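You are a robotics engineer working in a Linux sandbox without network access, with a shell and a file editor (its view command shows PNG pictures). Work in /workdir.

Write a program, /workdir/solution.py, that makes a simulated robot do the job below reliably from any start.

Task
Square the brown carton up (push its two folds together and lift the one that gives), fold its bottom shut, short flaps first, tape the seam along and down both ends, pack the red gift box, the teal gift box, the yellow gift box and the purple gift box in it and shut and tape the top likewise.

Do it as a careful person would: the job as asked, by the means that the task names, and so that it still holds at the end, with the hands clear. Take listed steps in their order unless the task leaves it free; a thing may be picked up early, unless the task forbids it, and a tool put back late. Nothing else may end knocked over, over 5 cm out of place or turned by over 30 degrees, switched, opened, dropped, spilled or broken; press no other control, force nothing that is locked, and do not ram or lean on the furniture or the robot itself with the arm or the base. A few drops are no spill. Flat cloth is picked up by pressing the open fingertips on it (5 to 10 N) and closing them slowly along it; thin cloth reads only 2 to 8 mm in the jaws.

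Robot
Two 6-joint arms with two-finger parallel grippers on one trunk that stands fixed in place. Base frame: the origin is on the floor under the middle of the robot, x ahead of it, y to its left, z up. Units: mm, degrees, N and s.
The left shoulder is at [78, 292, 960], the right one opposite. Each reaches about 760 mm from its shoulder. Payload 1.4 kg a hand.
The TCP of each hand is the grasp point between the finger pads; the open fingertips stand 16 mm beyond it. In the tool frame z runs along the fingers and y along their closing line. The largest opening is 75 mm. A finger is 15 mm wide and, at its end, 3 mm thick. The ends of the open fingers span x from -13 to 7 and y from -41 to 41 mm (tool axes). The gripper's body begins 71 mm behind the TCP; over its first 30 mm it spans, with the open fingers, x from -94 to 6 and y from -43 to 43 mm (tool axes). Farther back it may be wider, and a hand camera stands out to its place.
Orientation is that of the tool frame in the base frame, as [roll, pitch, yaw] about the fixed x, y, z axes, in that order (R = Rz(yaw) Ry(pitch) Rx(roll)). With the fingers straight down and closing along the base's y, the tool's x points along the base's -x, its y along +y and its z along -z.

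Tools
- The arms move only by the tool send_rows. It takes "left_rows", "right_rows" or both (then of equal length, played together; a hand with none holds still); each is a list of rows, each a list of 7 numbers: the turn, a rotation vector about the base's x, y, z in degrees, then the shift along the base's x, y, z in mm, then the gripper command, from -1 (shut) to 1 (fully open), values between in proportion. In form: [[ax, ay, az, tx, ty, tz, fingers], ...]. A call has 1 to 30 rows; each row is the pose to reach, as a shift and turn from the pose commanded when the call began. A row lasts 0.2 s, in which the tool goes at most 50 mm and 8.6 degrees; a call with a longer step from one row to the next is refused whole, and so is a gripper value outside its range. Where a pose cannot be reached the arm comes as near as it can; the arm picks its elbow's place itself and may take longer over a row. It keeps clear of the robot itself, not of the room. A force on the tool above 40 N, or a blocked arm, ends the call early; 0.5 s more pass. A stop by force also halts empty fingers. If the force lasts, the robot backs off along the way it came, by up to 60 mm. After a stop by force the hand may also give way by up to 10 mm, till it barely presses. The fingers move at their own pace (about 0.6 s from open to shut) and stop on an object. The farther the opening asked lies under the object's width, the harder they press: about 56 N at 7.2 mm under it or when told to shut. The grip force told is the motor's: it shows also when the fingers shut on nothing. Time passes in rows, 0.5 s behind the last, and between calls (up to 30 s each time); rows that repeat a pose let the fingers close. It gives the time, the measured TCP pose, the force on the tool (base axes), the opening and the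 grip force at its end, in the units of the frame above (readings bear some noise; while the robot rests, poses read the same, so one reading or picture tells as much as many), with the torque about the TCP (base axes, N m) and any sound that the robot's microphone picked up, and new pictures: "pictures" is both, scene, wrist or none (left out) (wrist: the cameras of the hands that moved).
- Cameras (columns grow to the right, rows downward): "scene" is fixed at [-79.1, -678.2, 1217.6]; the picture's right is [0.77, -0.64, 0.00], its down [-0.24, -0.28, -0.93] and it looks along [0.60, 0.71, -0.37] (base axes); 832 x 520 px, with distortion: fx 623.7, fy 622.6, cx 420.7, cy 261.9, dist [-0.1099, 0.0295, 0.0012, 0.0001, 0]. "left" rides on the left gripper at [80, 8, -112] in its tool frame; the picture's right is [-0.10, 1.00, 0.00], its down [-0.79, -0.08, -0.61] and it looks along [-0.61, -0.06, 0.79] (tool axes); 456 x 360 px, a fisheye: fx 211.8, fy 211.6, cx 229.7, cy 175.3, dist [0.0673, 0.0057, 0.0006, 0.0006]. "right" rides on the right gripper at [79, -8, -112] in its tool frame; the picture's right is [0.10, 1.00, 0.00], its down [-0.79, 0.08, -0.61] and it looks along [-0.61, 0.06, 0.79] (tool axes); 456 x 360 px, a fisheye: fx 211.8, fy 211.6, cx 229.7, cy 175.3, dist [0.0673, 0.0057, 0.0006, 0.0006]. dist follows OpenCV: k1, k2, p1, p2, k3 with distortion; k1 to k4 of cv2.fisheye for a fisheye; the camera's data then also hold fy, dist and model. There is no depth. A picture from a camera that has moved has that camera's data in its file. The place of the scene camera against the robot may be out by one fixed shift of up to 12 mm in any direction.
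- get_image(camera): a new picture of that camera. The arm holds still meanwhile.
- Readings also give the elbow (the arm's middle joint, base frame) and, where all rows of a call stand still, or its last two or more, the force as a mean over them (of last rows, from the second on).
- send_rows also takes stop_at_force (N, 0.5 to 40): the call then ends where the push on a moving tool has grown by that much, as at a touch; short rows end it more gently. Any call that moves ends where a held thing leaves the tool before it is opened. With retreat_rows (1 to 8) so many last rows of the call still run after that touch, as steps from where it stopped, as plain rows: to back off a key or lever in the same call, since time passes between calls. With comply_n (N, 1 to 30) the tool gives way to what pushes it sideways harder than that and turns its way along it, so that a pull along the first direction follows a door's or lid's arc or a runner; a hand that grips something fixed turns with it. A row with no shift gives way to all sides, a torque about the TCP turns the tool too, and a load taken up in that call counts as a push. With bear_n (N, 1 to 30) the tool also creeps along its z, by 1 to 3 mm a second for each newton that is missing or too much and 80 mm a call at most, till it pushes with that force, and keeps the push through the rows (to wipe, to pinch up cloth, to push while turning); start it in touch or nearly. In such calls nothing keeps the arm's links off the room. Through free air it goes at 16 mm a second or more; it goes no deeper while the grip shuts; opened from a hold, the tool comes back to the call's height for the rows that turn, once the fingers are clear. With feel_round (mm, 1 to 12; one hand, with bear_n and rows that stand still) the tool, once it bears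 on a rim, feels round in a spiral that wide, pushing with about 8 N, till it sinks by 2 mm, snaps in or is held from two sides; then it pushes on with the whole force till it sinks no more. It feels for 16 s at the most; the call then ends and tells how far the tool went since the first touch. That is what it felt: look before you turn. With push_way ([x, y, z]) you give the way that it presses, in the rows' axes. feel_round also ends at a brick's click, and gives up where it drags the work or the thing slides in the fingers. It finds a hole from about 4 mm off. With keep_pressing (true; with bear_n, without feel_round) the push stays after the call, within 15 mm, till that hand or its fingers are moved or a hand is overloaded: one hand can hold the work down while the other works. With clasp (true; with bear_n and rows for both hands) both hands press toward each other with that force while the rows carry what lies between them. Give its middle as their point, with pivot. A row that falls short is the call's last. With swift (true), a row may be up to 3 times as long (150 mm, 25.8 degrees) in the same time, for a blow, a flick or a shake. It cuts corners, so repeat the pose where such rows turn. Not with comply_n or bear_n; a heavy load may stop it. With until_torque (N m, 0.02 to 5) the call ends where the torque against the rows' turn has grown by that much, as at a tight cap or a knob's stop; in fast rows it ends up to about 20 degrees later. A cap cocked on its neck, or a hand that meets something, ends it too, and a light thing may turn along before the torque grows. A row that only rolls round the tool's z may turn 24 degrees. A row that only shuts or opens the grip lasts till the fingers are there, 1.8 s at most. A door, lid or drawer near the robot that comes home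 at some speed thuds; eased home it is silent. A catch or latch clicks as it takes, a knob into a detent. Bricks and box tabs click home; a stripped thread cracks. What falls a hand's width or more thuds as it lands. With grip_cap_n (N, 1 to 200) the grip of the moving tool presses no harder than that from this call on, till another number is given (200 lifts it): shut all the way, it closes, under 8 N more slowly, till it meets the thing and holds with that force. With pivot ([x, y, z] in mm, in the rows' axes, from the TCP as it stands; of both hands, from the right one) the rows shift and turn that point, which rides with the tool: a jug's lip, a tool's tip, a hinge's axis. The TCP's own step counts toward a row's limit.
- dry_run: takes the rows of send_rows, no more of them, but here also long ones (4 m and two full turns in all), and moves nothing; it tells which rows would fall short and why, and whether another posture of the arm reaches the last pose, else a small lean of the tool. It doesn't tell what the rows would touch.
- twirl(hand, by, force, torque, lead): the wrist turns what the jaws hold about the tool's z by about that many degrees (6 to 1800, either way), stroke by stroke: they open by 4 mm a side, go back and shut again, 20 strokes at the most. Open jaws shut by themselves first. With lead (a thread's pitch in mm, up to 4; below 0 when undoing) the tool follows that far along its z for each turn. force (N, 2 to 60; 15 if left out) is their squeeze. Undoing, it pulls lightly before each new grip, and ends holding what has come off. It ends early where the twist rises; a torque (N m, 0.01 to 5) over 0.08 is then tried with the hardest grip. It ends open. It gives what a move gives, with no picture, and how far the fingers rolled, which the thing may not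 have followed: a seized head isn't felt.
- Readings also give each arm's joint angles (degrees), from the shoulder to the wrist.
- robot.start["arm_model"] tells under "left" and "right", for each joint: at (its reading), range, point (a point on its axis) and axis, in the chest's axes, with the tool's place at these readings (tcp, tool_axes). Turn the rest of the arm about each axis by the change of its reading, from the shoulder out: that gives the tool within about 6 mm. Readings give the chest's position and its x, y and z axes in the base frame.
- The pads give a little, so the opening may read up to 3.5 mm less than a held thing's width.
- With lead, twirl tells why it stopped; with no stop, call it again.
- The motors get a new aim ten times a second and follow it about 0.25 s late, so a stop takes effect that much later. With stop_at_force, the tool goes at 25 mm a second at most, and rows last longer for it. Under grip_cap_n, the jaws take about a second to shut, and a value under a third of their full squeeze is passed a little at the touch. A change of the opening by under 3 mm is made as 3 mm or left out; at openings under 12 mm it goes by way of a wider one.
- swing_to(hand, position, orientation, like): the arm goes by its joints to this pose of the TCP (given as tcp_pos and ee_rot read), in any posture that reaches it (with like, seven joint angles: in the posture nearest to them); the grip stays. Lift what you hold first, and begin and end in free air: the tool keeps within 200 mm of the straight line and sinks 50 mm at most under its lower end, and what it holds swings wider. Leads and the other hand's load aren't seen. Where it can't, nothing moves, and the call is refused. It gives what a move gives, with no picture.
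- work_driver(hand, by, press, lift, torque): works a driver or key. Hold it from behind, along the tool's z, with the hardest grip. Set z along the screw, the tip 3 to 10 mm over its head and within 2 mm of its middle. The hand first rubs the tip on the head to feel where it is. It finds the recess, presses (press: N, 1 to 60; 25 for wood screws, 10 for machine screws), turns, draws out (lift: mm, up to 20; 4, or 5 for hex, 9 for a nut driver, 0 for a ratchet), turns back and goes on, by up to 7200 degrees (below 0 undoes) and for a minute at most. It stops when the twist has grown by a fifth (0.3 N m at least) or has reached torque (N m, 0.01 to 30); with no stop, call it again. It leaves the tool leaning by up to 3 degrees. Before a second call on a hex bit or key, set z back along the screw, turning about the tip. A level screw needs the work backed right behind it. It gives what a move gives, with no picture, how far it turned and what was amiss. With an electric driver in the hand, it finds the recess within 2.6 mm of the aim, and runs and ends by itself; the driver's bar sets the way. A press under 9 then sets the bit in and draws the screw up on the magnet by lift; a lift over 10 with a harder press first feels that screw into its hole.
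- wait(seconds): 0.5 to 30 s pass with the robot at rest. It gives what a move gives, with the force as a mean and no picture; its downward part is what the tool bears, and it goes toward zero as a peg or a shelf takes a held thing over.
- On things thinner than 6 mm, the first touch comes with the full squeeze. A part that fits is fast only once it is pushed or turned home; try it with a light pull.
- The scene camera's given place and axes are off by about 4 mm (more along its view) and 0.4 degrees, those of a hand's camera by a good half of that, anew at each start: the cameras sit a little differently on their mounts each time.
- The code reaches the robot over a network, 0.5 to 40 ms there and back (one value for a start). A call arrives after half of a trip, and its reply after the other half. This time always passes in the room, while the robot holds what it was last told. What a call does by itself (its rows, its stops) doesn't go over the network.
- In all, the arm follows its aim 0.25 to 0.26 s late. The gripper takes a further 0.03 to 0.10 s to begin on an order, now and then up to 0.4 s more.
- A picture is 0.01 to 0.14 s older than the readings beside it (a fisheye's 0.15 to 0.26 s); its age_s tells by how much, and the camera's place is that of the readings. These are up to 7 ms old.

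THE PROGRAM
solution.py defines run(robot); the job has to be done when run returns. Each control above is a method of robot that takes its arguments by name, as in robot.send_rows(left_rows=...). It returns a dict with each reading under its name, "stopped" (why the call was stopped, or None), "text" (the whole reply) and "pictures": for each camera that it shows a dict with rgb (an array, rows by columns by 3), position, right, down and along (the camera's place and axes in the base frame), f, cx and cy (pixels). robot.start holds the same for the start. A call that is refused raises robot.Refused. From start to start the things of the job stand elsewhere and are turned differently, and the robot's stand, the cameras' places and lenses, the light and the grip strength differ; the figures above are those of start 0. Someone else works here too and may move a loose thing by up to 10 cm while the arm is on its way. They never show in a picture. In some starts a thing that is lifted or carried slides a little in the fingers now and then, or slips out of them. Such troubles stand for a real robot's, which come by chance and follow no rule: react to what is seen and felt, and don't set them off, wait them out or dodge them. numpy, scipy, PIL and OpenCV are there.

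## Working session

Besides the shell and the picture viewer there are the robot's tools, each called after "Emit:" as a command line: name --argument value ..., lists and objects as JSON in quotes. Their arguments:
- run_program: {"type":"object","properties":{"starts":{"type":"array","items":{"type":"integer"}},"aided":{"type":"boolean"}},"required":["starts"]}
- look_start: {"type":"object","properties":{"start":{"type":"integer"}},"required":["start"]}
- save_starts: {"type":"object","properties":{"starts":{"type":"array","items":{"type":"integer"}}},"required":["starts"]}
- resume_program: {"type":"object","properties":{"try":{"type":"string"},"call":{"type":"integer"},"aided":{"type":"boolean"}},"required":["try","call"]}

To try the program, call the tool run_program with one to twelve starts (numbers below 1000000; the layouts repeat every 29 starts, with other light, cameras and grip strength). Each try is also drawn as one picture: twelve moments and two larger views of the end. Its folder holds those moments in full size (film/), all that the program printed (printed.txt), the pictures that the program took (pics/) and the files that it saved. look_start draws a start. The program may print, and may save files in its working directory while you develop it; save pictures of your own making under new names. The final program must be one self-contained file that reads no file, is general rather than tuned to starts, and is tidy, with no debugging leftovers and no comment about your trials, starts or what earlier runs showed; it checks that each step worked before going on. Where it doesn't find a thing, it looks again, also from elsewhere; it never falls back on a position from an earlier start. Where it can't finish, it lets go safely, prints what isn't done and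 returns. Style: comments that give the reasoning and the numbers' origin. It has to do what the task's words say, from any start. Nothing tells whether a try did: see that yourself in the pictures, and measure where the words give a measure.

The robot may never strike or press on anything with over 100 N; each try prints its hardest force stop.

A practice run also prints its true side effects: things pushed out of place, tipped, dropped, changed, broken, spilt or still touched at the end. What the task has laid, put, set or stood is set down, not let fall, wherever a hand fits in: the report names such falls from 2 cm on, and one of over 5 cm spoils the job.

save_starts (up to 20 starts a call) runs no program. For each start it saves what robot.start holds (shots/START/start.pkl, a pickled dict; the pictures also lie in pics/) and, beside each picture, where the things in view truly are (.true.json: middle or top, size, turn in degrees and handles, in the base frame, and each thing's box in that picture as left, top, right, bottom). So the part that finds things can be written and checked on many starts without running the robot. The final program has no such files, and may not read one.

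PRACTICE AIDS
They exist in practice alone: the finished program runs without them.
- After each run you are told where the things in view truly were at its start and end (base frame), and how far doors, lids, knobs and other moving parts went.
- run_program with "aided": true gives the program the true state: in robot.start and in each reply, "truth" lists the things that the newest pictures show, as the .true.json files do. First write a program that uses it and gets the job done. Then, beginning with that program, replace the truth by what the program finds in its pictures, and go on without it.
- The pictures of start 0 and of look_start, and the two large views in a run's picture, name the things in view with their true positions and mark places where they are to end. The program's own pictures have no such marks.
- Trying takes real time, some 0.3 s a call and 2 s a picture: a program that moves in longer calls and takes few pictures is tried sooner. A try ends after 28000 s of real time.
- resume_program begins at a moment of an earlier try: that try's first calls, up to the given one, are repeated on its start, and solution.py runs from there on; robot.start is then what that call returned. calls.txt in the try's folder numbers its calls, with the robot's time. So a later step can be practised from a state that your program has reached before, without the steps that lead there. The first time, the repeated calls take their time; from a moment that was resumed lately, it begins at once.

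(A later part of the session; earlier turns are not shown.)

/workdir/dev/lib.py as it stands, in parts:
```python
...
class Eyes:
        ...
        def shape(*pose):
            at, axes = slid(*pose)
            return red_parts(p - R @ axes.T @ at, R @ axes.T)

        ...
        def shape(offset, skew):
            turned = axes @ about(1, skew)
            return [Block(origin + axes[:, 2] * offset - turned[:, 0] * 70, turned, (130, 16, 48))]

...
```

View /workdir/dev/z.png

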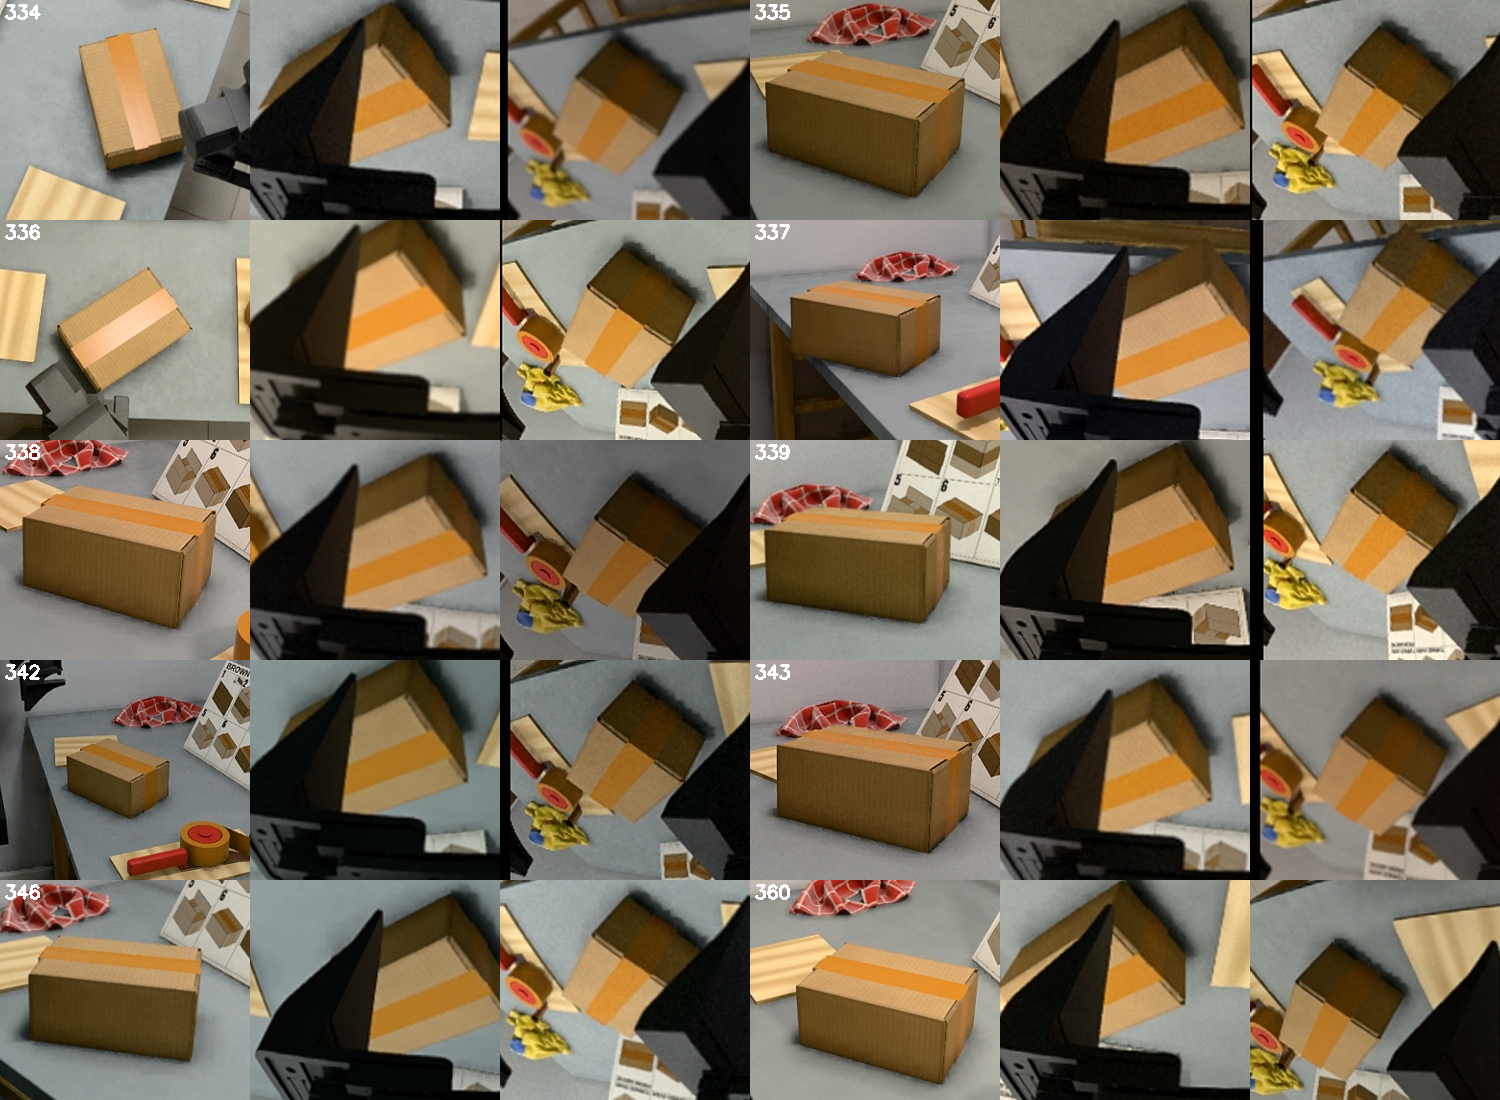

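View /workdir/runs/114_start337/film.png

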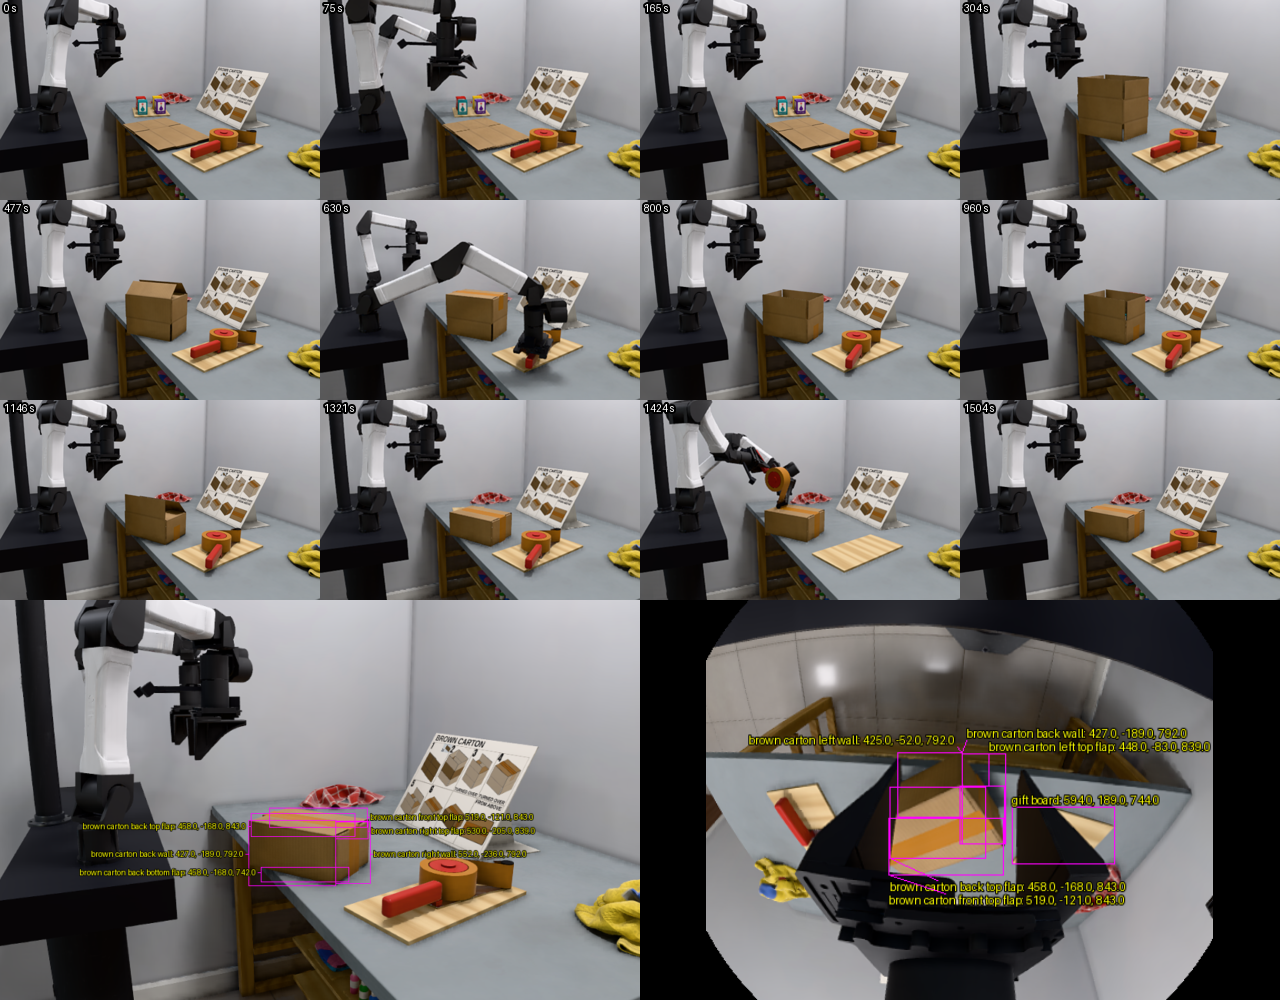

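```bash
cd /workdir && cat runs/114_start337/printed.txt | tail -40; cat dev/ends.py; ls runs/114_start337/film; ls runs/114_start337/pics | tail -30
```

```text
open the flat carton
open the flat carton
stand it on its end
square it up
fold the bottom's short flaps
fold the bottom's far flap
fold the bottom's near flap
tape the bottom
tape the bottom
tip the carton over
stand it on its bottom
pack the red gift box
pack the red gift box
pack the teal gift box
pack the teal gift box
pack the yellow gift box
pack the yellow gift box
pack the purple gift box
pack the purple gift box
Trouble: not where it was: purple
pack the purple gift box
fold the top's short flaps
fold the top's near flap
tape the top
Trouble: a move was cut short: right hand out of reach, approached as far as the arm can
move it back to its place
tape the top
put the tape gun back
Done.
"ends.py run start...: end views (scene, right, left) cropped round the carton"
import sys,glob,cv2,json,numpy as np
tiles=[]
for s in sys.argv[2:]:
    d=f'/workdir/runs/{sys.argv[1]}_start{s}/pics/'; ims=[]
    for c,half in (('scene',130),('right',85),('left',85)):
        f=sorted(glob.glob(d+f'*_{c}.png'),key=lambda p:int(p.split('/')[-1].split('_')[0]))[-1]; im=cv2.imread(f)
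        js=glob.glob(f[:-4]+'.json') or sorted(glob.glob(d+f'*_{c}.json')); J=json.load(open(js[0]))
        P=(np.array([485,-180,810.])-J['position'])@np.array([J['right'],J['down'],J['along']]).T; r=np.hypot(*P[:2])
        uv=P[:2]*(J['f']/P[2] if c=='scene' else J['f']*np.arctan2(r,P[2])/r)+[J['cx'],J['cy']]
        k=125/half; ims.append(cv2.warpAffine(im,np.array([[k,0,125-uv[0]*k],[0,k,110-uv[1]*k]]),(250,220),flags=cv2.INTER_CUBIC))
    t=np.hstack(ims); cv2.putText(t,s,(4,18),0,.6,(255,255,255),2); tiles.append(t)
if len(tiles)%2: tiles.append(tiles[0]*0)
cv2.imwrite('/workdir/dev/z.png',np.vstack([np.hstack(tiles[i:i+2]) for i in range(0,len(tiles),2)]))
00_0s.png
01_75s.png
02_165s.png
03_304s.png
04_477s.png
05_630s.png
06_800s.png
07_960s.png
08_1146s.png
09_1321s.png
10_1424s.png
11_1504s.png
709_left.json
709_left.png
711_right.json
711_right.png
714_right.json
714_right.png
722_right.json
722_right.png
724_left.json
724_left.png
753_right.json
753_right.png
756_right.json
756_right.png
765_scene.json
765_scene.png
766_right.json
766_right.png
767_left.json
767_left.png
769_right.json
769_right.png
772_right.json
772_right.png
782_scene.json
782_scene.png
783_right.json
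783_right.png
784_left.json
784_left.png
```

```bash
cd /workdir && python3 - <<'E'
import cv2,numpy as np
d='runs/114_start337/'
a=cv2.imread(d+'film/09_1321s.png'); b=cv2.imread(d+'film/11_1504s.png')
print(a.shape)
def crop(im,x0,y0,x1,y1,W=700,H=480): return cv2.resize(im[y0:y1,x0:x1],(W,H),interpolation=cv2.INTER_CUBIC)
s=cv2.imread(d+'pics/782_scene.png'); r=cv2.imread(d+'pics/783_right.png'); l=cv2.imread(d+'pics/784_left.png')
h,w=a.shape[:2]
box=(int(.36*w),int(.48*h),int(.62*w),int(.76*h))
top=np.hstack([crop(a,*box),crop(s,300,250,516,398)])
bot=np.hstack([crop(r,150,100,330,224),crop(l,60,90,260,227)])
cv2.imwrite('dev/z.png',np.vstack([top,bot]))
E
sed -n '600,720p' runs/114_start337/calls.txt | cut -c1-200
```

```text
(400, 640, 3)
600 1203.3 s send_rows
601 1206.5 s send_rows
602 1213.6 s send_rows
603 1214.3 s send_rows
604 1214.3 s get_image
605 1219.5 s send_rows
606 1219.5 s get_image
607 1220.7 s send_rows
608 1221.6 s send_rows
609 1222.5 s send_rows
610 1226.7 s send_rows
611 1228.4 s send_rows
612 1231.2 s send_rows
613 1233.1 s send_rows
614 1237.2 s send_rows
615 1241.1 s send_rows
616 1242.7 s send_rows
617 1247.2 s send_rows
618 1251.2 s send_rows
619 1252.5 s send_rows
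620 1255.9 s send_rows
621 1258.8 s send_rows
622 1261.7 s send_rows
623 1264.5 s send_rows
624 1267.0 s send_rows
625 1267.8 s swing_to
626 1268.5 s swing_to
627 1269.6 s send_rows
628 1270.8 s send_rows
629 1271.7 s send_rows
630 1277.2 s send_rows
631 1283.8 s send_rows
632 1287.1 s send_rows
633 1289.2 s send_rows
634 1296.1 s send_rows
635 1297.8 s send_rows
636 1297.8 s get_image
637 1304.9 s send_rows
638 1304.9 s get_image
639 1306.9 s send_rows
640 1308.4 s send_rows
641 1309.7 s send_rows
642 1311.0 s send_rows
643 1313.7 s send_rows
644 1315.0 s send_rows
645 1316.9 s send_rows
646 1321.2 s send_rows
647 1321.2 s get_image
648 1321.3 s get_image
649 1321.3 s get_image
650 1330.6 s send_rows
651 1330.6 s get_image
652 1330.7 s get_image
653 1331.9 s send_rows
654 1332.8 s send_rows
655 1334.5 s send_rows
656 1337.1 s send_rows
657 1339.8 s send_rows
658 1342.3 s send_rows
659 1351.2 s send_rows
660 1351.2 s get_image
661 1351.3 s get_image
662 1351.3 s get_image
663 1356.6 s send_rows
664 1356.6 s get_image
665 1358.0 s send_rows
666 1358.9 s send_rows
667 1358.9 s get_image
668 1360.4 s send_rows
669 1361.4 s send_rows
670 1362.3 s send_rows
671 1364.8 s send_rows
672 1367.9 s send_rows
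673 1375.0 s send_rows
674 1375.7 s send_rows
675 1375.7 s get_image
676 1379.9 s send_rows
677 1379.9 s get_image
678 1381.1 s send_rows
679 1382.0 s send_rows
680 1382.9 s send_rows
681 1387.1 s send_rows
682 1388.8 s send_rows
683 1391.5 s send_rows
684 1393.4 s send_rows
685 1397.6 s send_rows
686 1401.5 s send_rows
687 1403.0 s send_rows
688 1407.3 s send_rows
689 1410.7 s send_rows
690 1412.0 s send_rows
691 1415.3 s send_rows
692 1418.2 s send_rows
693 1421.2 s send_rows
694 1423.9 s send_rows
695 1426.6 s send_rows
696 1429.8 s send_rows
697 1432.1 s send_rows
698 1433.8 s send_rows
699 1435.3 s send_rows
700 1436.8 s send_rows
701 1439.4 s send_rows
702 1441.9 s send_rows
703 1449.4 s send_rows
704 1455.0 s send_rows
705 1455.0 s get_image
706 1461.9 s send_rows
707 1462.8 s send_rows
708 1462.8 s get_image
709 1464.6 s send_rows
710 1466.2 s send_rows
711 1467.5 s send_rows
712 1468.6 s send_rows
713 1471.1 s send_rows
714 1472.4 s send_rows
715 1474.2 s send_rows
716 1478.5 s send_rows
717 1478.5 s get_image
718 1478.5 s get_image
719 1478.6 s get_image
720 1484.0 s send_rows
```

View /workdir/dev/z.png

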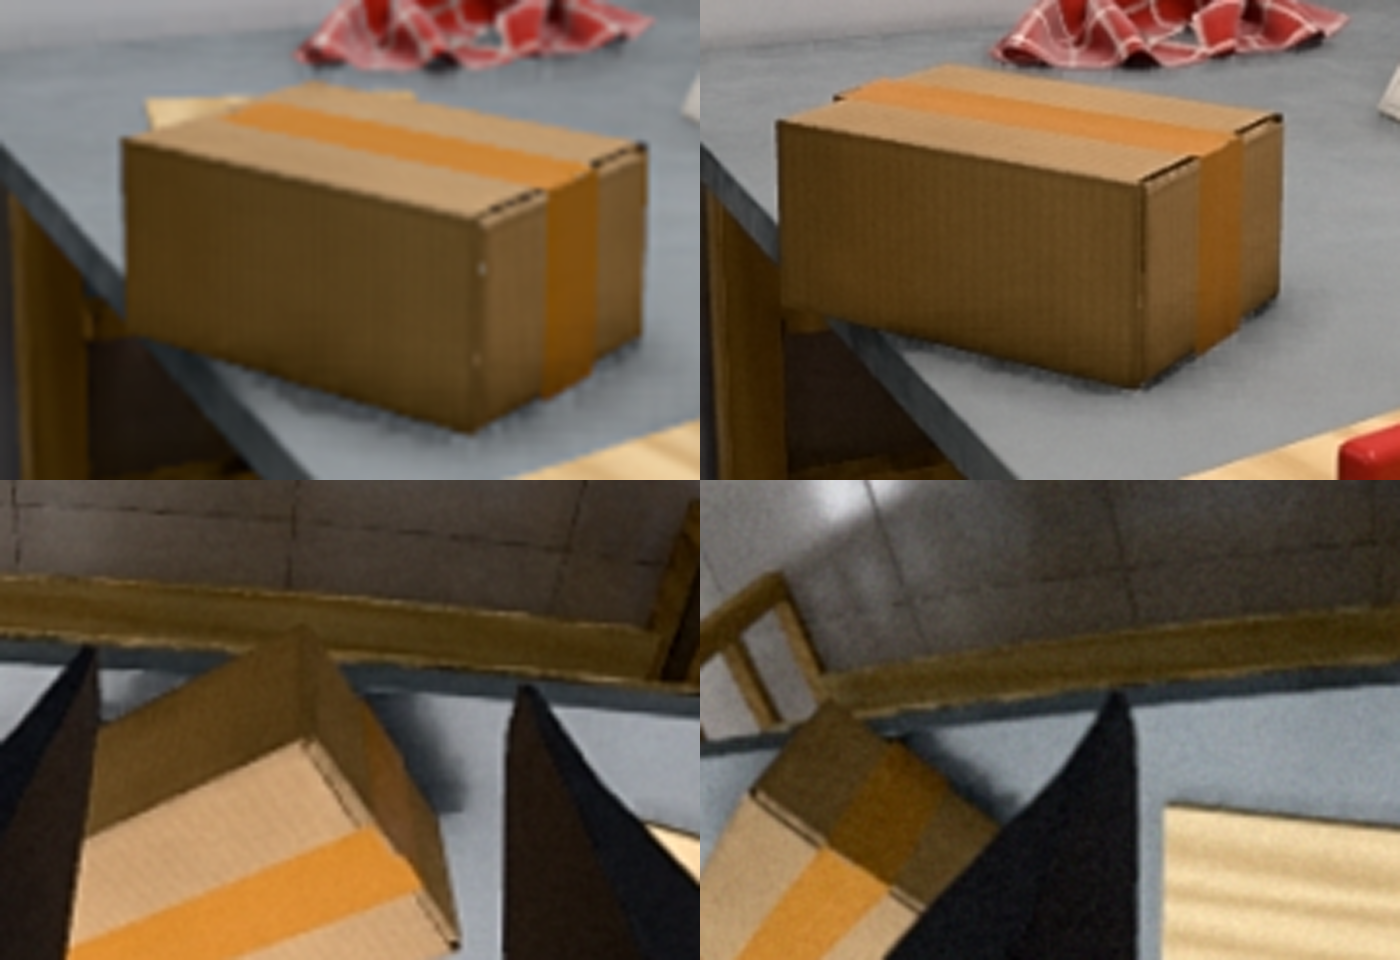

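```bash
cd /workdir && wc -l solution.py && ls src && grep -n "def " src/*tape* 2>/dev/null | head -60; grep -n "swing_to" solution.py; ls runs/114_start337/pics | awk -F_ '$1>=600 && $1<=730' | grep png | tr '\n' ' '
```

```text
2464 solution.py
a_geometry.py
b_motion.py
c_things.py
d_vision.py
e_eyes.py
f_steps.py
483:        """Rows count from the robot's own aim, which a stop changes; swing_to sets it to a known one."""
489:                self.take(self.robot.swing_to(hand=h, position=p.tolist(), like=np.insert(self.sent[h], 2, 0).tolist(),
601_right.png 602_left.png 620_scene.png 621_right.png 622_left.png 625_left.png 636_scene.png 637_right.png 638_left.png 640_right.png 642_right.png 649_right.png 651_left.png 682_right.png 684_right.png 694_scene.png 695_right.png 696_left.png 698_left.png 699_right.png 707_scene.png 708_right.png 709_left.png 711_right.png 714_right.png 722_right.png 724_left.png 
```

```bash
cd /workdir && for s in 334 335 336 337 338 339 342 343 346 360; do echo "== $s: $(tail -1 runs/114_start$s/calls.txt)"; grep -v -E '^(open|stand|square|fold|tape|tip|pack|put|Done)' runs/114_start$s/printed.txt; sort runs/114_start$s/printed.txt | uniq -c | awk '$1>1' | tr '\n' ';'; echo; done
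```

```text
== 334: 553 1169.7 s get_image
      2 open the flat carton;      2 pack the purple gift box;      2 pack the red gift box;      2 pack the teal gift box;      2 pack the yellow gift box;      2 tape the bottom;
== 335: 590 1218.5 s get_image
Trouble: something is in the right hand's way
      3 open the flat carton;      2 pack the purple gift box;      2 pack the red gift box;      2 pack the teal gift box;      2 pack the yellow gift box;      2 tape the bottom;
== 336: 567 1175.0 s get_image
      2 open the flat carton;      2 pack the purple gift box;      2 pack the red gift box;      2 pack the teal gift box;      2 pack the yellow gift box;      2 tape the bottom;
== 337: 736 1503.8 s get_image
Trouble: not where it was: purple
Trouble: a move was cut short: right hand out of reach, approached as far as the arm can
move it back to its place
      2 open the flat carton;      3 pack the purple gift box;      2 pack the red gift box;      2 pack the teal gift box;      2 pack the yellow gift box;      2 tape the bottom;      2 tape the top;
== 338: 578 1213.5 s get_image
      2 open the flat carton;      2 pack the purple gift box;      2 pack the red gift box;      2 pack the teal gift box;      2 pack the yellow gift box;      2 tape the bottom;
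== 339: 549 1162.4 s get_image
      2 open the flat carton;      2 pack the purple gift box;      2 pack the red gift box;      2 pack the teal gift box;      2 tape the bottom;
== 342: 556 1172.3 s get_image
      2 open the flat carton;      2 pack the red gift box;      2 pack the teal gift box;      2 pack the yellow gift box;      2 tape the bottom;
== 343: 569 1193.4 s get_image
      2 open the flat carton;      2 pack the purple gift box;      2 pack the red gift box;      2 pack the teal gift box;      2 pack the yellow gift box;      2 tape the bottom;
== 346: 570 1178.5 s get_image
      2 open the flat carton;      2 pack the purple gift box;      2 pack the red gift box;      2 pack the teal gift box;      2 pack the yellow gift box;      2 tape the bottom;
== 360: 552 1168.0 s get_image
      2 open the flat carton;      2 pack the purple gift box;      2 pack the teal gift box;      2 pack the yellow gift box;      2 tape the bottom;
```

```bash
cd /workdir && sed -n 440,600p solution.py
```

```text
    def command(self, h, way):
        q, margin = self.solve(h, way)
        if margin < -8:
            raise Trouble(f"a place is out of the {h} hand's reach")
        torque = self.torque(h, q, way.point, way.force)
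        lag = np.degrees(torque / STIFFNESS) + self.learnt[h]
        twist = np.radians(lag) @ self[h].jacobian(q, ZERO)
        lag /= max(1, norm(twist[:3]) * 1000 / MAX_LAG[0], np.degrees(norm(twist[3:])) / MAX_LAG[1])
        return np.clip(q - self[h].beyond(q, torque) + lag, LOW + 1, HIGH - 1)

    def take(self, reply):
        self.reply = reply
        self.heard += str(reply.get("heard", ""))

    def listen(self):
        """The sounds since this was last asked."""
        heard, self.heard = self.heard, ""
        return heard

    def lost(self, h):
        return self.width(h) < 0.6 * self.held[h].width - 1

    def play(self, tracks, **options):
        """Send {hand: rows of six joint angles and the opening}."""
        for first in range(0, max(map(len, tracks.values())), 30):
            rows = {}
            for h, track in tracks.items():
                part = track[first:first + 30]
                (p0, R0), (p, R) = TOLD[h].forward(self.sent[h]), TOLD[h].forward(part[:, :6])
                rows[h + "_rows"] = np.c_[rotvec(R @ R0.T), p - p0, np.clip(part[:, 6] / 37.5 - 1, -1, 1)].tolist()
                self.sent[h], self.opening[h] = part[-1, :6], part[-1, 6]
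            try:
                self.take(self.robot.send_rows(**rows, pictures="none", **options))
                reason = self.reply["stopped"] or next((key for key in self.reply if "out of reach" in key), None)
            except self.robot.Refused as refusal:
                reason = f"refused: {refusal}"
            if reason:
                self.regain()
                raise Trouble(f"a move was cut short: {reason}")
            if any(map(self.lost, SIDE)):
                raise Trouble("a thing has slipped out of the fingers")

    def regain(self):
        """Rows count from the robot's own aim, which a stop changes; swing_to sets it to a known one."""
        for h in SIDE:
            self.take_stock(h)
        for h in SIDE:
            p, R = TOLD[h].forward(self.sent[h])
            try:
                self.take(self.robot.swing_to(hand=h, position=p.tolist(), like=np.insert(self.sent[h], 2, 0).tolist(),
                                              orientation=Rotation.from_matrix(R).as_euler("xyz", degrees=True).tolist()))
            except self.robot.Refused:
                continue

    def rows_between(self, h, a, b, pace):
        (p0, R0), (p1, R1) = TOLD[h].forward(a), TOLD[h].forward(b)
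        return int(max(norm(p1 - p0) / pace, norm(rotvec(R1 @ R0.T)) / min(pace / 2, 6.5), np.abs(b - a).max() / 9)) + 1

    def go(self, paths, pace=15, learn=0.0, free=None, slack=14, dwell=1, **options):
        """Straight moves through {hand: way or list of ways}, `pace` mm a row.

        Afterwards the share `learn` of the miss is added to later aims, except along free[hand],
        the direction in which the thing touched sets the place. Friction alone leaves some 5 mm:
        a miss of over `slack` means that something is in the way."""
        paths = {h: [w] if isinstance(w, Way) else w for h, w in paths.items()}
        tracks = {h: [] for h in paths}
        last = {h: self.sent[h] for h in paths}
        for goals in zip(*paths.values()):
            goals = dict(zip(paths, goals))
            count = max(self.rows_between(h, last[h], self.command(h, w), pace) for h, w in goals.items())
            for h, b in goals.items():
                a = self.way[h]
                a = a._replace(at=a.at + a.R @ (b.point - a.point), point=b.point)
                jump, spin = last[h] - self.command(h, a), rotvec(b.R @ a.R.T)
                if b.opening is not None:
                    self.opening[h] = b.opening
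                for f in np.arange(1, count + 1) / count:
                    way = b._replace(at=a.at + f * (b.at - a.at), R=turn(f * spin) @ a.R, force=a.force + f * (b.force - a.force))
                    last[h] = self.command(h, way) + (1 - f) * jump
                    tracks[h].append([*last[h], self.opening[h]])
                self.way[h] = b
        self.play({h: np.array(t + t[-1:] * dwell) for h, t in tracks.items()}, **options)
        for h in paths if learn else ():
            way, normal = self.way[h], (free or {}).get(h, ZERO)
            miss = way.at - self.at(h)
            miss = miss - normal * (miss @ normal)
            ahead = unit(way.force + 1e-9) * min(0, miss @ unit(way.force + 1e-9)) * way.force.any()  # what is pushed gave way early
            if norm(miss - ahead) > slack:
                raise Trouble(f"something is in the {h} hand's way")
            miss = np.r_[miss / 1000, np.radians(rotvec(way.R @ self.pose(h)[1].T))]
            step = np.linalg.solve(self[h].jacobian(self.joints(h), way.point).T, miss)
            self.learnt[h] = np.clip(self.learnt[h] + learn * np.degrees(step), -9, 9)

    def settle(self, paths, within=2.0, **options):
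        """Go, and correct until the hands are where they should be."""
        for _ in range(3):
            self.go(paths, learn=0.85, **options)
            paths = {h: self.way[h] for h in paths}
            if max(norm(w.at - self.at(h)) for h, w in paths.items()) < within:
                break

    def grip(self, ways, widths, force):
        """Shut the jaws, and make sure that what they have is as thick as it should be."""
        self.go({h: w._replace(opening=0) for h, w in ways.items()}, dwell=9, grip_cap_n=force)
        if not all(widths[0] < self.width(h) < widths[1] for h in ways):
            raise Trouble("a grip has missed")

    def back_off(self, h, blocks, most):
        """Draw a hand away from what it touches, by the way that leaves it the most room."""
        way, other = self.way[h], self.body(OTHER[h])

        def room(goal):
            q, margins = zip(*(self.solve(h, way._replace(at=between(way.at, goal, f))) for f in (0.3, 0.6, 1)))
            balls = self.body(h, np.array(q))
            return clearance(balls, blocks).sum() - shortfall(gap(balls, other), 30).sum() / 5 - 10 * shortfall(min(margins), 2)

        directions = [unit(between(Z, aside, f) + 1e-6) for aside in (-way.R[:, 2], -SIDE[h] * Y) for f in (0, 0.5, 1)]
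        self.go({h: way._replace(at=max((way.at + d * most * f for f in (0.2, 0.6, 1) for d in directions), key=room))}, pace=10)

    def rise(self, blocks):
        """Lift both hands together till they are clear of the blocks: straight up, or by the shoulder where the arm can't do that."""
        paths = {h: [self.way[h]] for h in SIDE}
        for _ in range(8):
            joints = {h: self.solve(h, path[-1])[0] for h, path in paths.items()}
            if min(clearance(self.body(h, q), blocks) for h, q in joints.items()) > 15:
                break
            for h, path in paths.items():
                way = path[-1]._replace(at=path[-1].at + 22 * Z)
                p, R = self[h].forward(joints[h] - [0, 3, 0, 0, 0, 0])
                path.append(way if self.solve(h, way)[1] > 4 else Way(p + self.nudge[h], R, point=ZERO))
        self.go(paths, pace=12)

    def relax(self, *hands):
        for h in hands or SIDE:
            self.learnt[h] = np.zeros(6)

    def wait(self, seconds):
        self.take(self.robot.wait(seconds=seconds))

    def route(self, h, a, b, opening, blocks, other):
        """A path in joint space by two random via points: (cost, least room, its joints)."""
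        rng, f = np.random.default_rng(0), np.linspace(0, 1, 9)[1:, None]

        def judge(vias):
            knots = np.concatenate([np.broadcast_to(a, vias[:, :1].shape), vias, np.broadcast_to(b, vias[:, :1].shape)], 1)
            q = (knots[:, :-1, None] + f * np.diff(knots, axis=1)[:, :, None]).reshape(len(vias), -1, 6)
            balls = self.body(h, q, opening)
            room = np.minimum(clearance(balls, blocks), gap(balls, other) - 10)
            stride = norm(np.diff(knots, axis=1) * [1.5, 1.5, 1.5, 0.6, 0.6, 0.5])  # the first three joints swing the hand farthest
            cost = ((shortfall(room, 30) / 60 + shortfall(room, 8) + 1) * np.repeat(stride + 3, 8, 1)).sum(1)
            k = cost.argmin()
            return cost[k], room[k].min(), vias[k], knots[k], room[k]

        straight = a + np.outer([1 / 3, 2 / 3], b - a)
        raised = [np.array([a, b]) + [0, -lift, 0, 0, 0, 0] for lift in (6, 12, 20, 30)]
        best = judge(straight[None])
        if best[1] < 25:
            best = judge(np.clip([straight, *raised], LOW + 4, HIGH - 4))
            for spread in (16, 12, 8, 6, 4, 25, 12, 6):
                if spread == 25 and best[1] > 8:
                    break
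```

```bash
cd /workdir && grep -n "^    def \|^def \|^class " solution.py | sed -n 95,220p
```

```text
767:def gift_blocks(gift, size=GIFT):
781:def gun_frame(gun):
787:def gun_blocks(gun):
805:def within(value, low, high, soft):
809:def sample(image, uv):
815:def to_pixels(lens, P):
830:def coarse_rays(lens):
842:def told_pose(picture):
850:class Camera:
853:    def __init__(self, picture, arm=None, tool=(ZERO, np.eye(3))):
859:    def guesses(self):
863:class View:
869:    def __init__(self, camera, picture, joints, balls):
876:    def aim(self):
882:    def slopes(self, guess):
893:    def project(self, P):
896:    def mask(self, balls):
905:    def balance(self):
919:    def colour(self, name, uv):
928:    def contrast(self, name, inside, outside):
934:def hits(origin, rays, blocks):
945:def outline(view, blocks, others):
973:def placed(blocks, index, local):
981:def find_edges(view, thing, blocks, others, reach):
1005:class Thing:
1008:    def __init__(self, shape, colour, pose, spread=(15, 15, 10)):
1012:    def blocks(self):
1015:    def found(self):
1019:def rim(view, blocks, count=60):
1026:def search(views, thing, span, turns, step):
1042:def align(view, things, doubt):
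1055:def refine(views, things, free, others=(), reaches=(10, 6, 3, 3)):
1061:    def misses(e, P):
1117:def flat_shape(x, y, yaw):
1121:def gift_shape(x, y, yaw, z, tipped):
1125:def red_parts(origin, axes):
1131:def gun_shape(x, y, yaw, z, _):
1135:def loose_thing(name, place):
1141:def place_of(thing):
1146:def card_shape(x, y, yaw):
1152:def board_shape(name):
1156:def board_block(name, x, y, yaw):
1160:def facing(views, x, y, span, count=4):
1166:def locate(views, thing, tries, others=(), free=()):
1178:class Eyes:
1181:    def __init__(self, robot, arms):
1191:    def blocks(self, but_for=None):
1195:    def take(self, name, of_held=False):
1206:    def tour(self, blocks):
1219:    def survey(self):
1235:    def study(self, views, flat):
1275:    def table_edge(self, views, flat):
1284:    def ground(self, place):
1290:    def carton_thing(self, box, spread):
1293:    def find_carton(self, views, guesses):
1305:    def find_loose(self, views, name, box):
1329:    def look(self, guesses):
1344:    def close_look(self, h, name, box):
1355:    def sight(self, hands, box):
1367:    def gun_in_hand(self, grip):
1385:    def band_offset(self, origin, axes, box):
1397:    def in_carton(self, name, spots, box):
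1404:    def seam_is_bare(self, box):
1424:def lifting(corner):
1452:def gun_grip(side, lean, roll=0):
1473:def on_gun(gun, grip, up=0, opening=None):
1489:def slot_path(box, slot):
1503:def on_gift(pose, grip, opening=None):
1508:def gift_grips(arm, poses, blocks, opening=75, leans=LEANS):
1515:def flap_frame(box, sign, u, fold, out=PINCH_AT):
1520:class Job:
1521:    def __init__(self, robot):
1537:    def to_do(self):
1562:    def attempt(self, step):
1573:    def let_go(self):
1599:    def give_up(self):
1609:    def around(self):
1612:    def travel(self, pace=42, **goals):
1615:    def approach(self, pace=42, **goals):
1620:    def look(self):
1630:    def spot(self, length, width, yaw, wish, room=12, overhang=15):
1641:    def work_spot(self, sealed):
1651:    def lie_cost(self, x, y, yaw):
1664:    def shift_flat(self):
1702:    def open_up(self):
1784:    def stand_up(self):
1841:    def pull_square(self):
1883:    def fold_short(self, folds):
1937:    def pinching_end(self, sign):
1964:    def roll_in(self, sign, way, most, midway=None):
1986:    def fold_long(self, sign):
1992:    def fold_bottom_short(self):
1996:    def fold_top(self):
2035:    def grip_gun(self, grip):
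2046:    def leave_gun(self, place, grip):
2055:    def slide_gun(self, goal):
2076:    def return_gun(self):
2080:    def gun_margins(self, moments):
2086:    def gun_station(self):
2093:    def hold_gun(self, place, grip):
2099:    def gun_has_slid(self):
2109:    def take_gun(self, station):
2116:    def put_gun(self):
2127:    def gun(self, u, a, tilt, force=ZERO):
2133:    def far_lean(self):
2138:    def round_edge(self):
2144:    def line_up(self):
2154:    def follow(self, sign):
2159:    def tape_on(self):
2216:    def tape_off(self):
2232:    def cut(self):
2247:    def tape(self):
2260:    def clasp(self, state, *legs):
2289:    def move_back(self):
2302:    def tip_over(self):
2328:    def beside(self, name):
2332:    def look_inside(self, name):
2345:    def pick(self, h, name, grip):
2356:    def release(self, h, way, opening):
2364:    def set_down(self, h, goal, grip):
2372:    def hand_over(self, name, hands, leans):
2410:    def pack(self, name):
2448:def run(robot):
```

```bash
cd /workdir && sed -n 1520,1662p solution.py
```

```text
class Job:
    def __init__(self, robot):
        self.arms = Arms(robot)
        self.eyes = Eyes(robot, self.arms)
        self.box = None  # the carton as last seen, or as a step should have left it
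        self.maybe = []  # what else may have become of it in that step
        self.berth = None  # where it is to stand
        self.moves = 0  # how often it has been moved back there
        self.strips = 0  # seams taped
        self.laid = False  # whether another strip has been heard, but not yet seen
        self.tied = False  # whether the tape joins the gun to the carton
        self.filled = {}  # {gift: slot}
        self.carried = {}  # {hand: (name, the place it came from, grip)}
        self.home = None  # where the gun lay before it was touched

    # -------- what comes next

    def to_do(self):
        """The steps that the pictures and the touch don't yet show as done, in their order: [(what, how)]."""
        box, taped = self.box, self.strips > 0
        braced = taped or min(box.flaps[:2]) > 75  # it can't be sheared any more
        near, far = (fold > 35 for fold in box.flaps[2:])  # then the two fingertips that hold them for the tape reach round both edges
        astray = box.upright and self.strips < 2 and self.moves < 3 and apart(box.centre, box.yaw, self.berth.centre, self.berth.yaw) > 30
        gun = self.eyes.places.get("gun")
        steps = [("open the flat carton", self.open_up, taped or box.upright or box.corner > 45),
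                 ("stand it on its end", self.stand_up, taped or box.upright),
                 ("square it up", self.pull_square, braced or box.corner > 84 and not astray),
                 ("move it back to its place", self.move_back, not astray),
                 ("fold the bottom's short flaps", self.fold_bottom_short, braced),
                 ("fold the bottom's far flap", partial(self.fold_long, 1), taped or far),
                 ("fold the bottom's near flap", partial(self.fold_long, -1), taped or near),
                 ("tape the bottom", self.tape, taped),
                 ("tip the carton over", self.tip_over, box.sealed),
                 ("stand it on its bottom", self.stand_up, box.sealed and box.upright),
                 *[(f"pack the {name} gift box", partial(self.pack, name), name in self.filled) for name in GIFTS],
                 ("fold the top's short flaps", self.fold_top, box.sealed and (far or min(box.flaps[:2]) > 75)),
                 ("fold the top's far flap", partial(self.fold_long, 1), box.sealed and far),
                 ("fold the top's near flap", partial(self.fold_long, -1), box.sealed and near),
                 ("tape the top", self.tape, self.strips > 1),
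                 ("put the tape gun back", self.return_gun, not self.home or gun and apart(*gun[:2], *self.home[:2]) < 25)]
        return [(what, how) for what, how, done in steps if not done]

    def attempt(self, step):
        """Does a step and looks at the result. After trouble with either, the hands let go and it looks again."""
        self.maybe = []
        for action in step, *[self.let_go] * 4:
            try:
                action()
                return self.look()
            except Trouble as trouble:
                print("Trouble:", trouble)
        raise Trouble("the trouble lasts")

    def let_go(self):
        """Stop pushing, back off, and put back what the hands still carry."""
        arms = self.arms
        for h in [h for h in self.carried if arms.lost(h)]:
            name, place, _ = self.carried.pop(h)
            below = arms.pose(h)[0] + arms.pose(h)[1] @ arms.held[h].centre
            arms.held[h], self.eyes.places[name] = NOTHING, self.eyes.ground(place._replace(foot=below))
            self.eyes.missing.add(name)
        arms.relax()
        arms.go({h: Way(*arms.pose(h), point=ZERO) for h in SIDE})
        gripping = [h for h in SIDE if h not in self.carried and arms.opening[h] == 0 and arms.width(h) > 1.5]
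        if gripping:
            arms.go({h: arms.way[h]._replace(opening=min(arms.width(h) + 28, 75)) for h in gripping}, dwell=3)
        for h in SIDE:
            arms.back_off(h, self.around() + self.box.blocks(), 20 if self.box.upright else 55)
        if self.tied and self.carried:
            self.tied = False  # it is tried only once
            self.travel(left=ASIDE["left"])
            over = [self.gun(u, ON_TOP + 30, tilt) for u, tilt in ((self.box.local(arms.pose("right")[0])[0], 10), (-60, 40))]
            arms.go({"right": over + [self.gun(-ON_WALL - 10, a, self.far_lean()) for a in (ON_TOP + 10, -50)]})
            self.cut()
        self.tied = False
        arms.rise([box.hull(FLAP + 8) for box in (self.box, *self.maybe)])  # the flaps may stand anyhow
        for h, (name, place, grip) in list(self.carried.items()):
            self.put_gun() if name == "gun" else self.set_down(h, place, grip)

    def give_up(self):
        """Leaves the gun where it lay and the hands clear, as far as that can be done."""
        for step in self.let_go, self.let_go, self.return_gun, partial(self.travel, **PARK):
            try:
                step()
            except Trouble as trouble:
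                print("Trouble:", trouble)

    # -------- getting about

    def around(self):
        return ROOM + self.eyes.blocks()

    def travel(self, pace=42, **goals):
        self.arms.travel(goals, self.around() + (self.box.blocks() if self.box.upright else [self.box.hull()]), pace)

    def approach(self, pace=42, **goals):
        """Travel to the carton, and make sure from there that it is where the hands expect it."""
        self.travel(pace, **goals)
        self.eyes.sight(list(goals), self.box)

    def look(self):
        """With both hands out of the way, see where the carton has got to."""
        for name in self.eyes.missing.intersection(GIFTS):
            self.look_inside(name)
        self.travel(**PARK)
        self.box = self.eyes.look([self.box, *self.maybe])
        if self.laid and min(self.box.flaps) > 75 and not self.eyes.seam_is_bare(self.box):
            self.strips += 1
        self.laid = False

    def spot(self, length, width, yaw, wish, room=12, overhang=15):
        """The free place nearest to `wish` for a footprint of this size."""
        x, y = np.meshgrid(np.arange(330, 640, 5.0), np.arange(-330, 20, 5.0))
        centres = np.c_[x.ravel(), y.ravel(), np.full(x.size, TABLE + 4)]
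        k = np.linspace(-0.5, 0.5, 9)
        rim = np.array([(a * length, b * width, 0) for a in k for b in k if max(abs(a), abs(b)) == 0.5]) @ yawed(yaw).T
        points = centres[:, None] + rim
        free = floor_room(points, self.eyes.blocks())
        cost = norm(centres[:, :2] - wish) + 5 * shortfall(free, room) + 2 * shortfall(points[..., 0].min(1), self.eyes.edge - overhang)
        return centres[cost.argmin(), :2]

    def work_spot(self, sealed):
        """(x, y, yaw) at which both arms reach round the standing carton, with room for the gun at its left end.

        Sealed, it stands lower: farther out, the gun and the left wrist then clear the robot's plate."""
        x, yaw = (490, -54) if sealed else (450, -50)
        U = yawed(yaw)[:2, 0]
        return *(self.spot(227 + 24, 157, yaw, np.array([x, -145]) - 12 * U, overhang=55) + 12 * U), yaw

    # -------- squaring

    def lie_cost(self, x, y, yaw):
        """How badly a place suits for squaring, for arrays of places of the flat carton: 0 is good."""
        axes, origin = yawed(yaw), np.stack([x, y, np.full_like(x, TABLE + BOARD)], -1)
        spots = lambda points: origin[:, None] + np.array(points, float) @ np.swapaxes(axes, 1, 2)
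        arm = self.arms["right"]
        reach = lambda p, R: arm.inverse(spots([p])[:, 0] - axes @ R @ RAMP_POINT, axes @ R)
        cost = shortfall(reach(*lifting(50))[1], 14) + shortfall(reach(RAMP_CLEAR, RAMP_START)[1], 6)
        cost += shortfall(clearance(arm.body(reach((268, RAMP_AT, 0), RAMP_START)[0], 75)[:, TIPS:], self.around()[1:]), 14)
        cost += shortfall(spots([(0, -125, 0)])[:, 0, 0], 348)  # nearer, the left hand is cramped by the robot's plate
        cost += 3 * shortfall(floor_room(spots(FLAT_RIM + [(280, RAMP_AT + v, 0) for v in (-15, 15)]), self.eyes.blocks()), 8)
        cost += shortfall(clearance(dots(spots([(-110, v, 70) for v in range(-120, 121, 20)])), self.eyes.blocks()), 45) / 8
        return cost + shortfall(spots([(u, -127, 0) for u in (0, 260)])[..., 0].min(1), self.eyes.edge + 5) / 4
```

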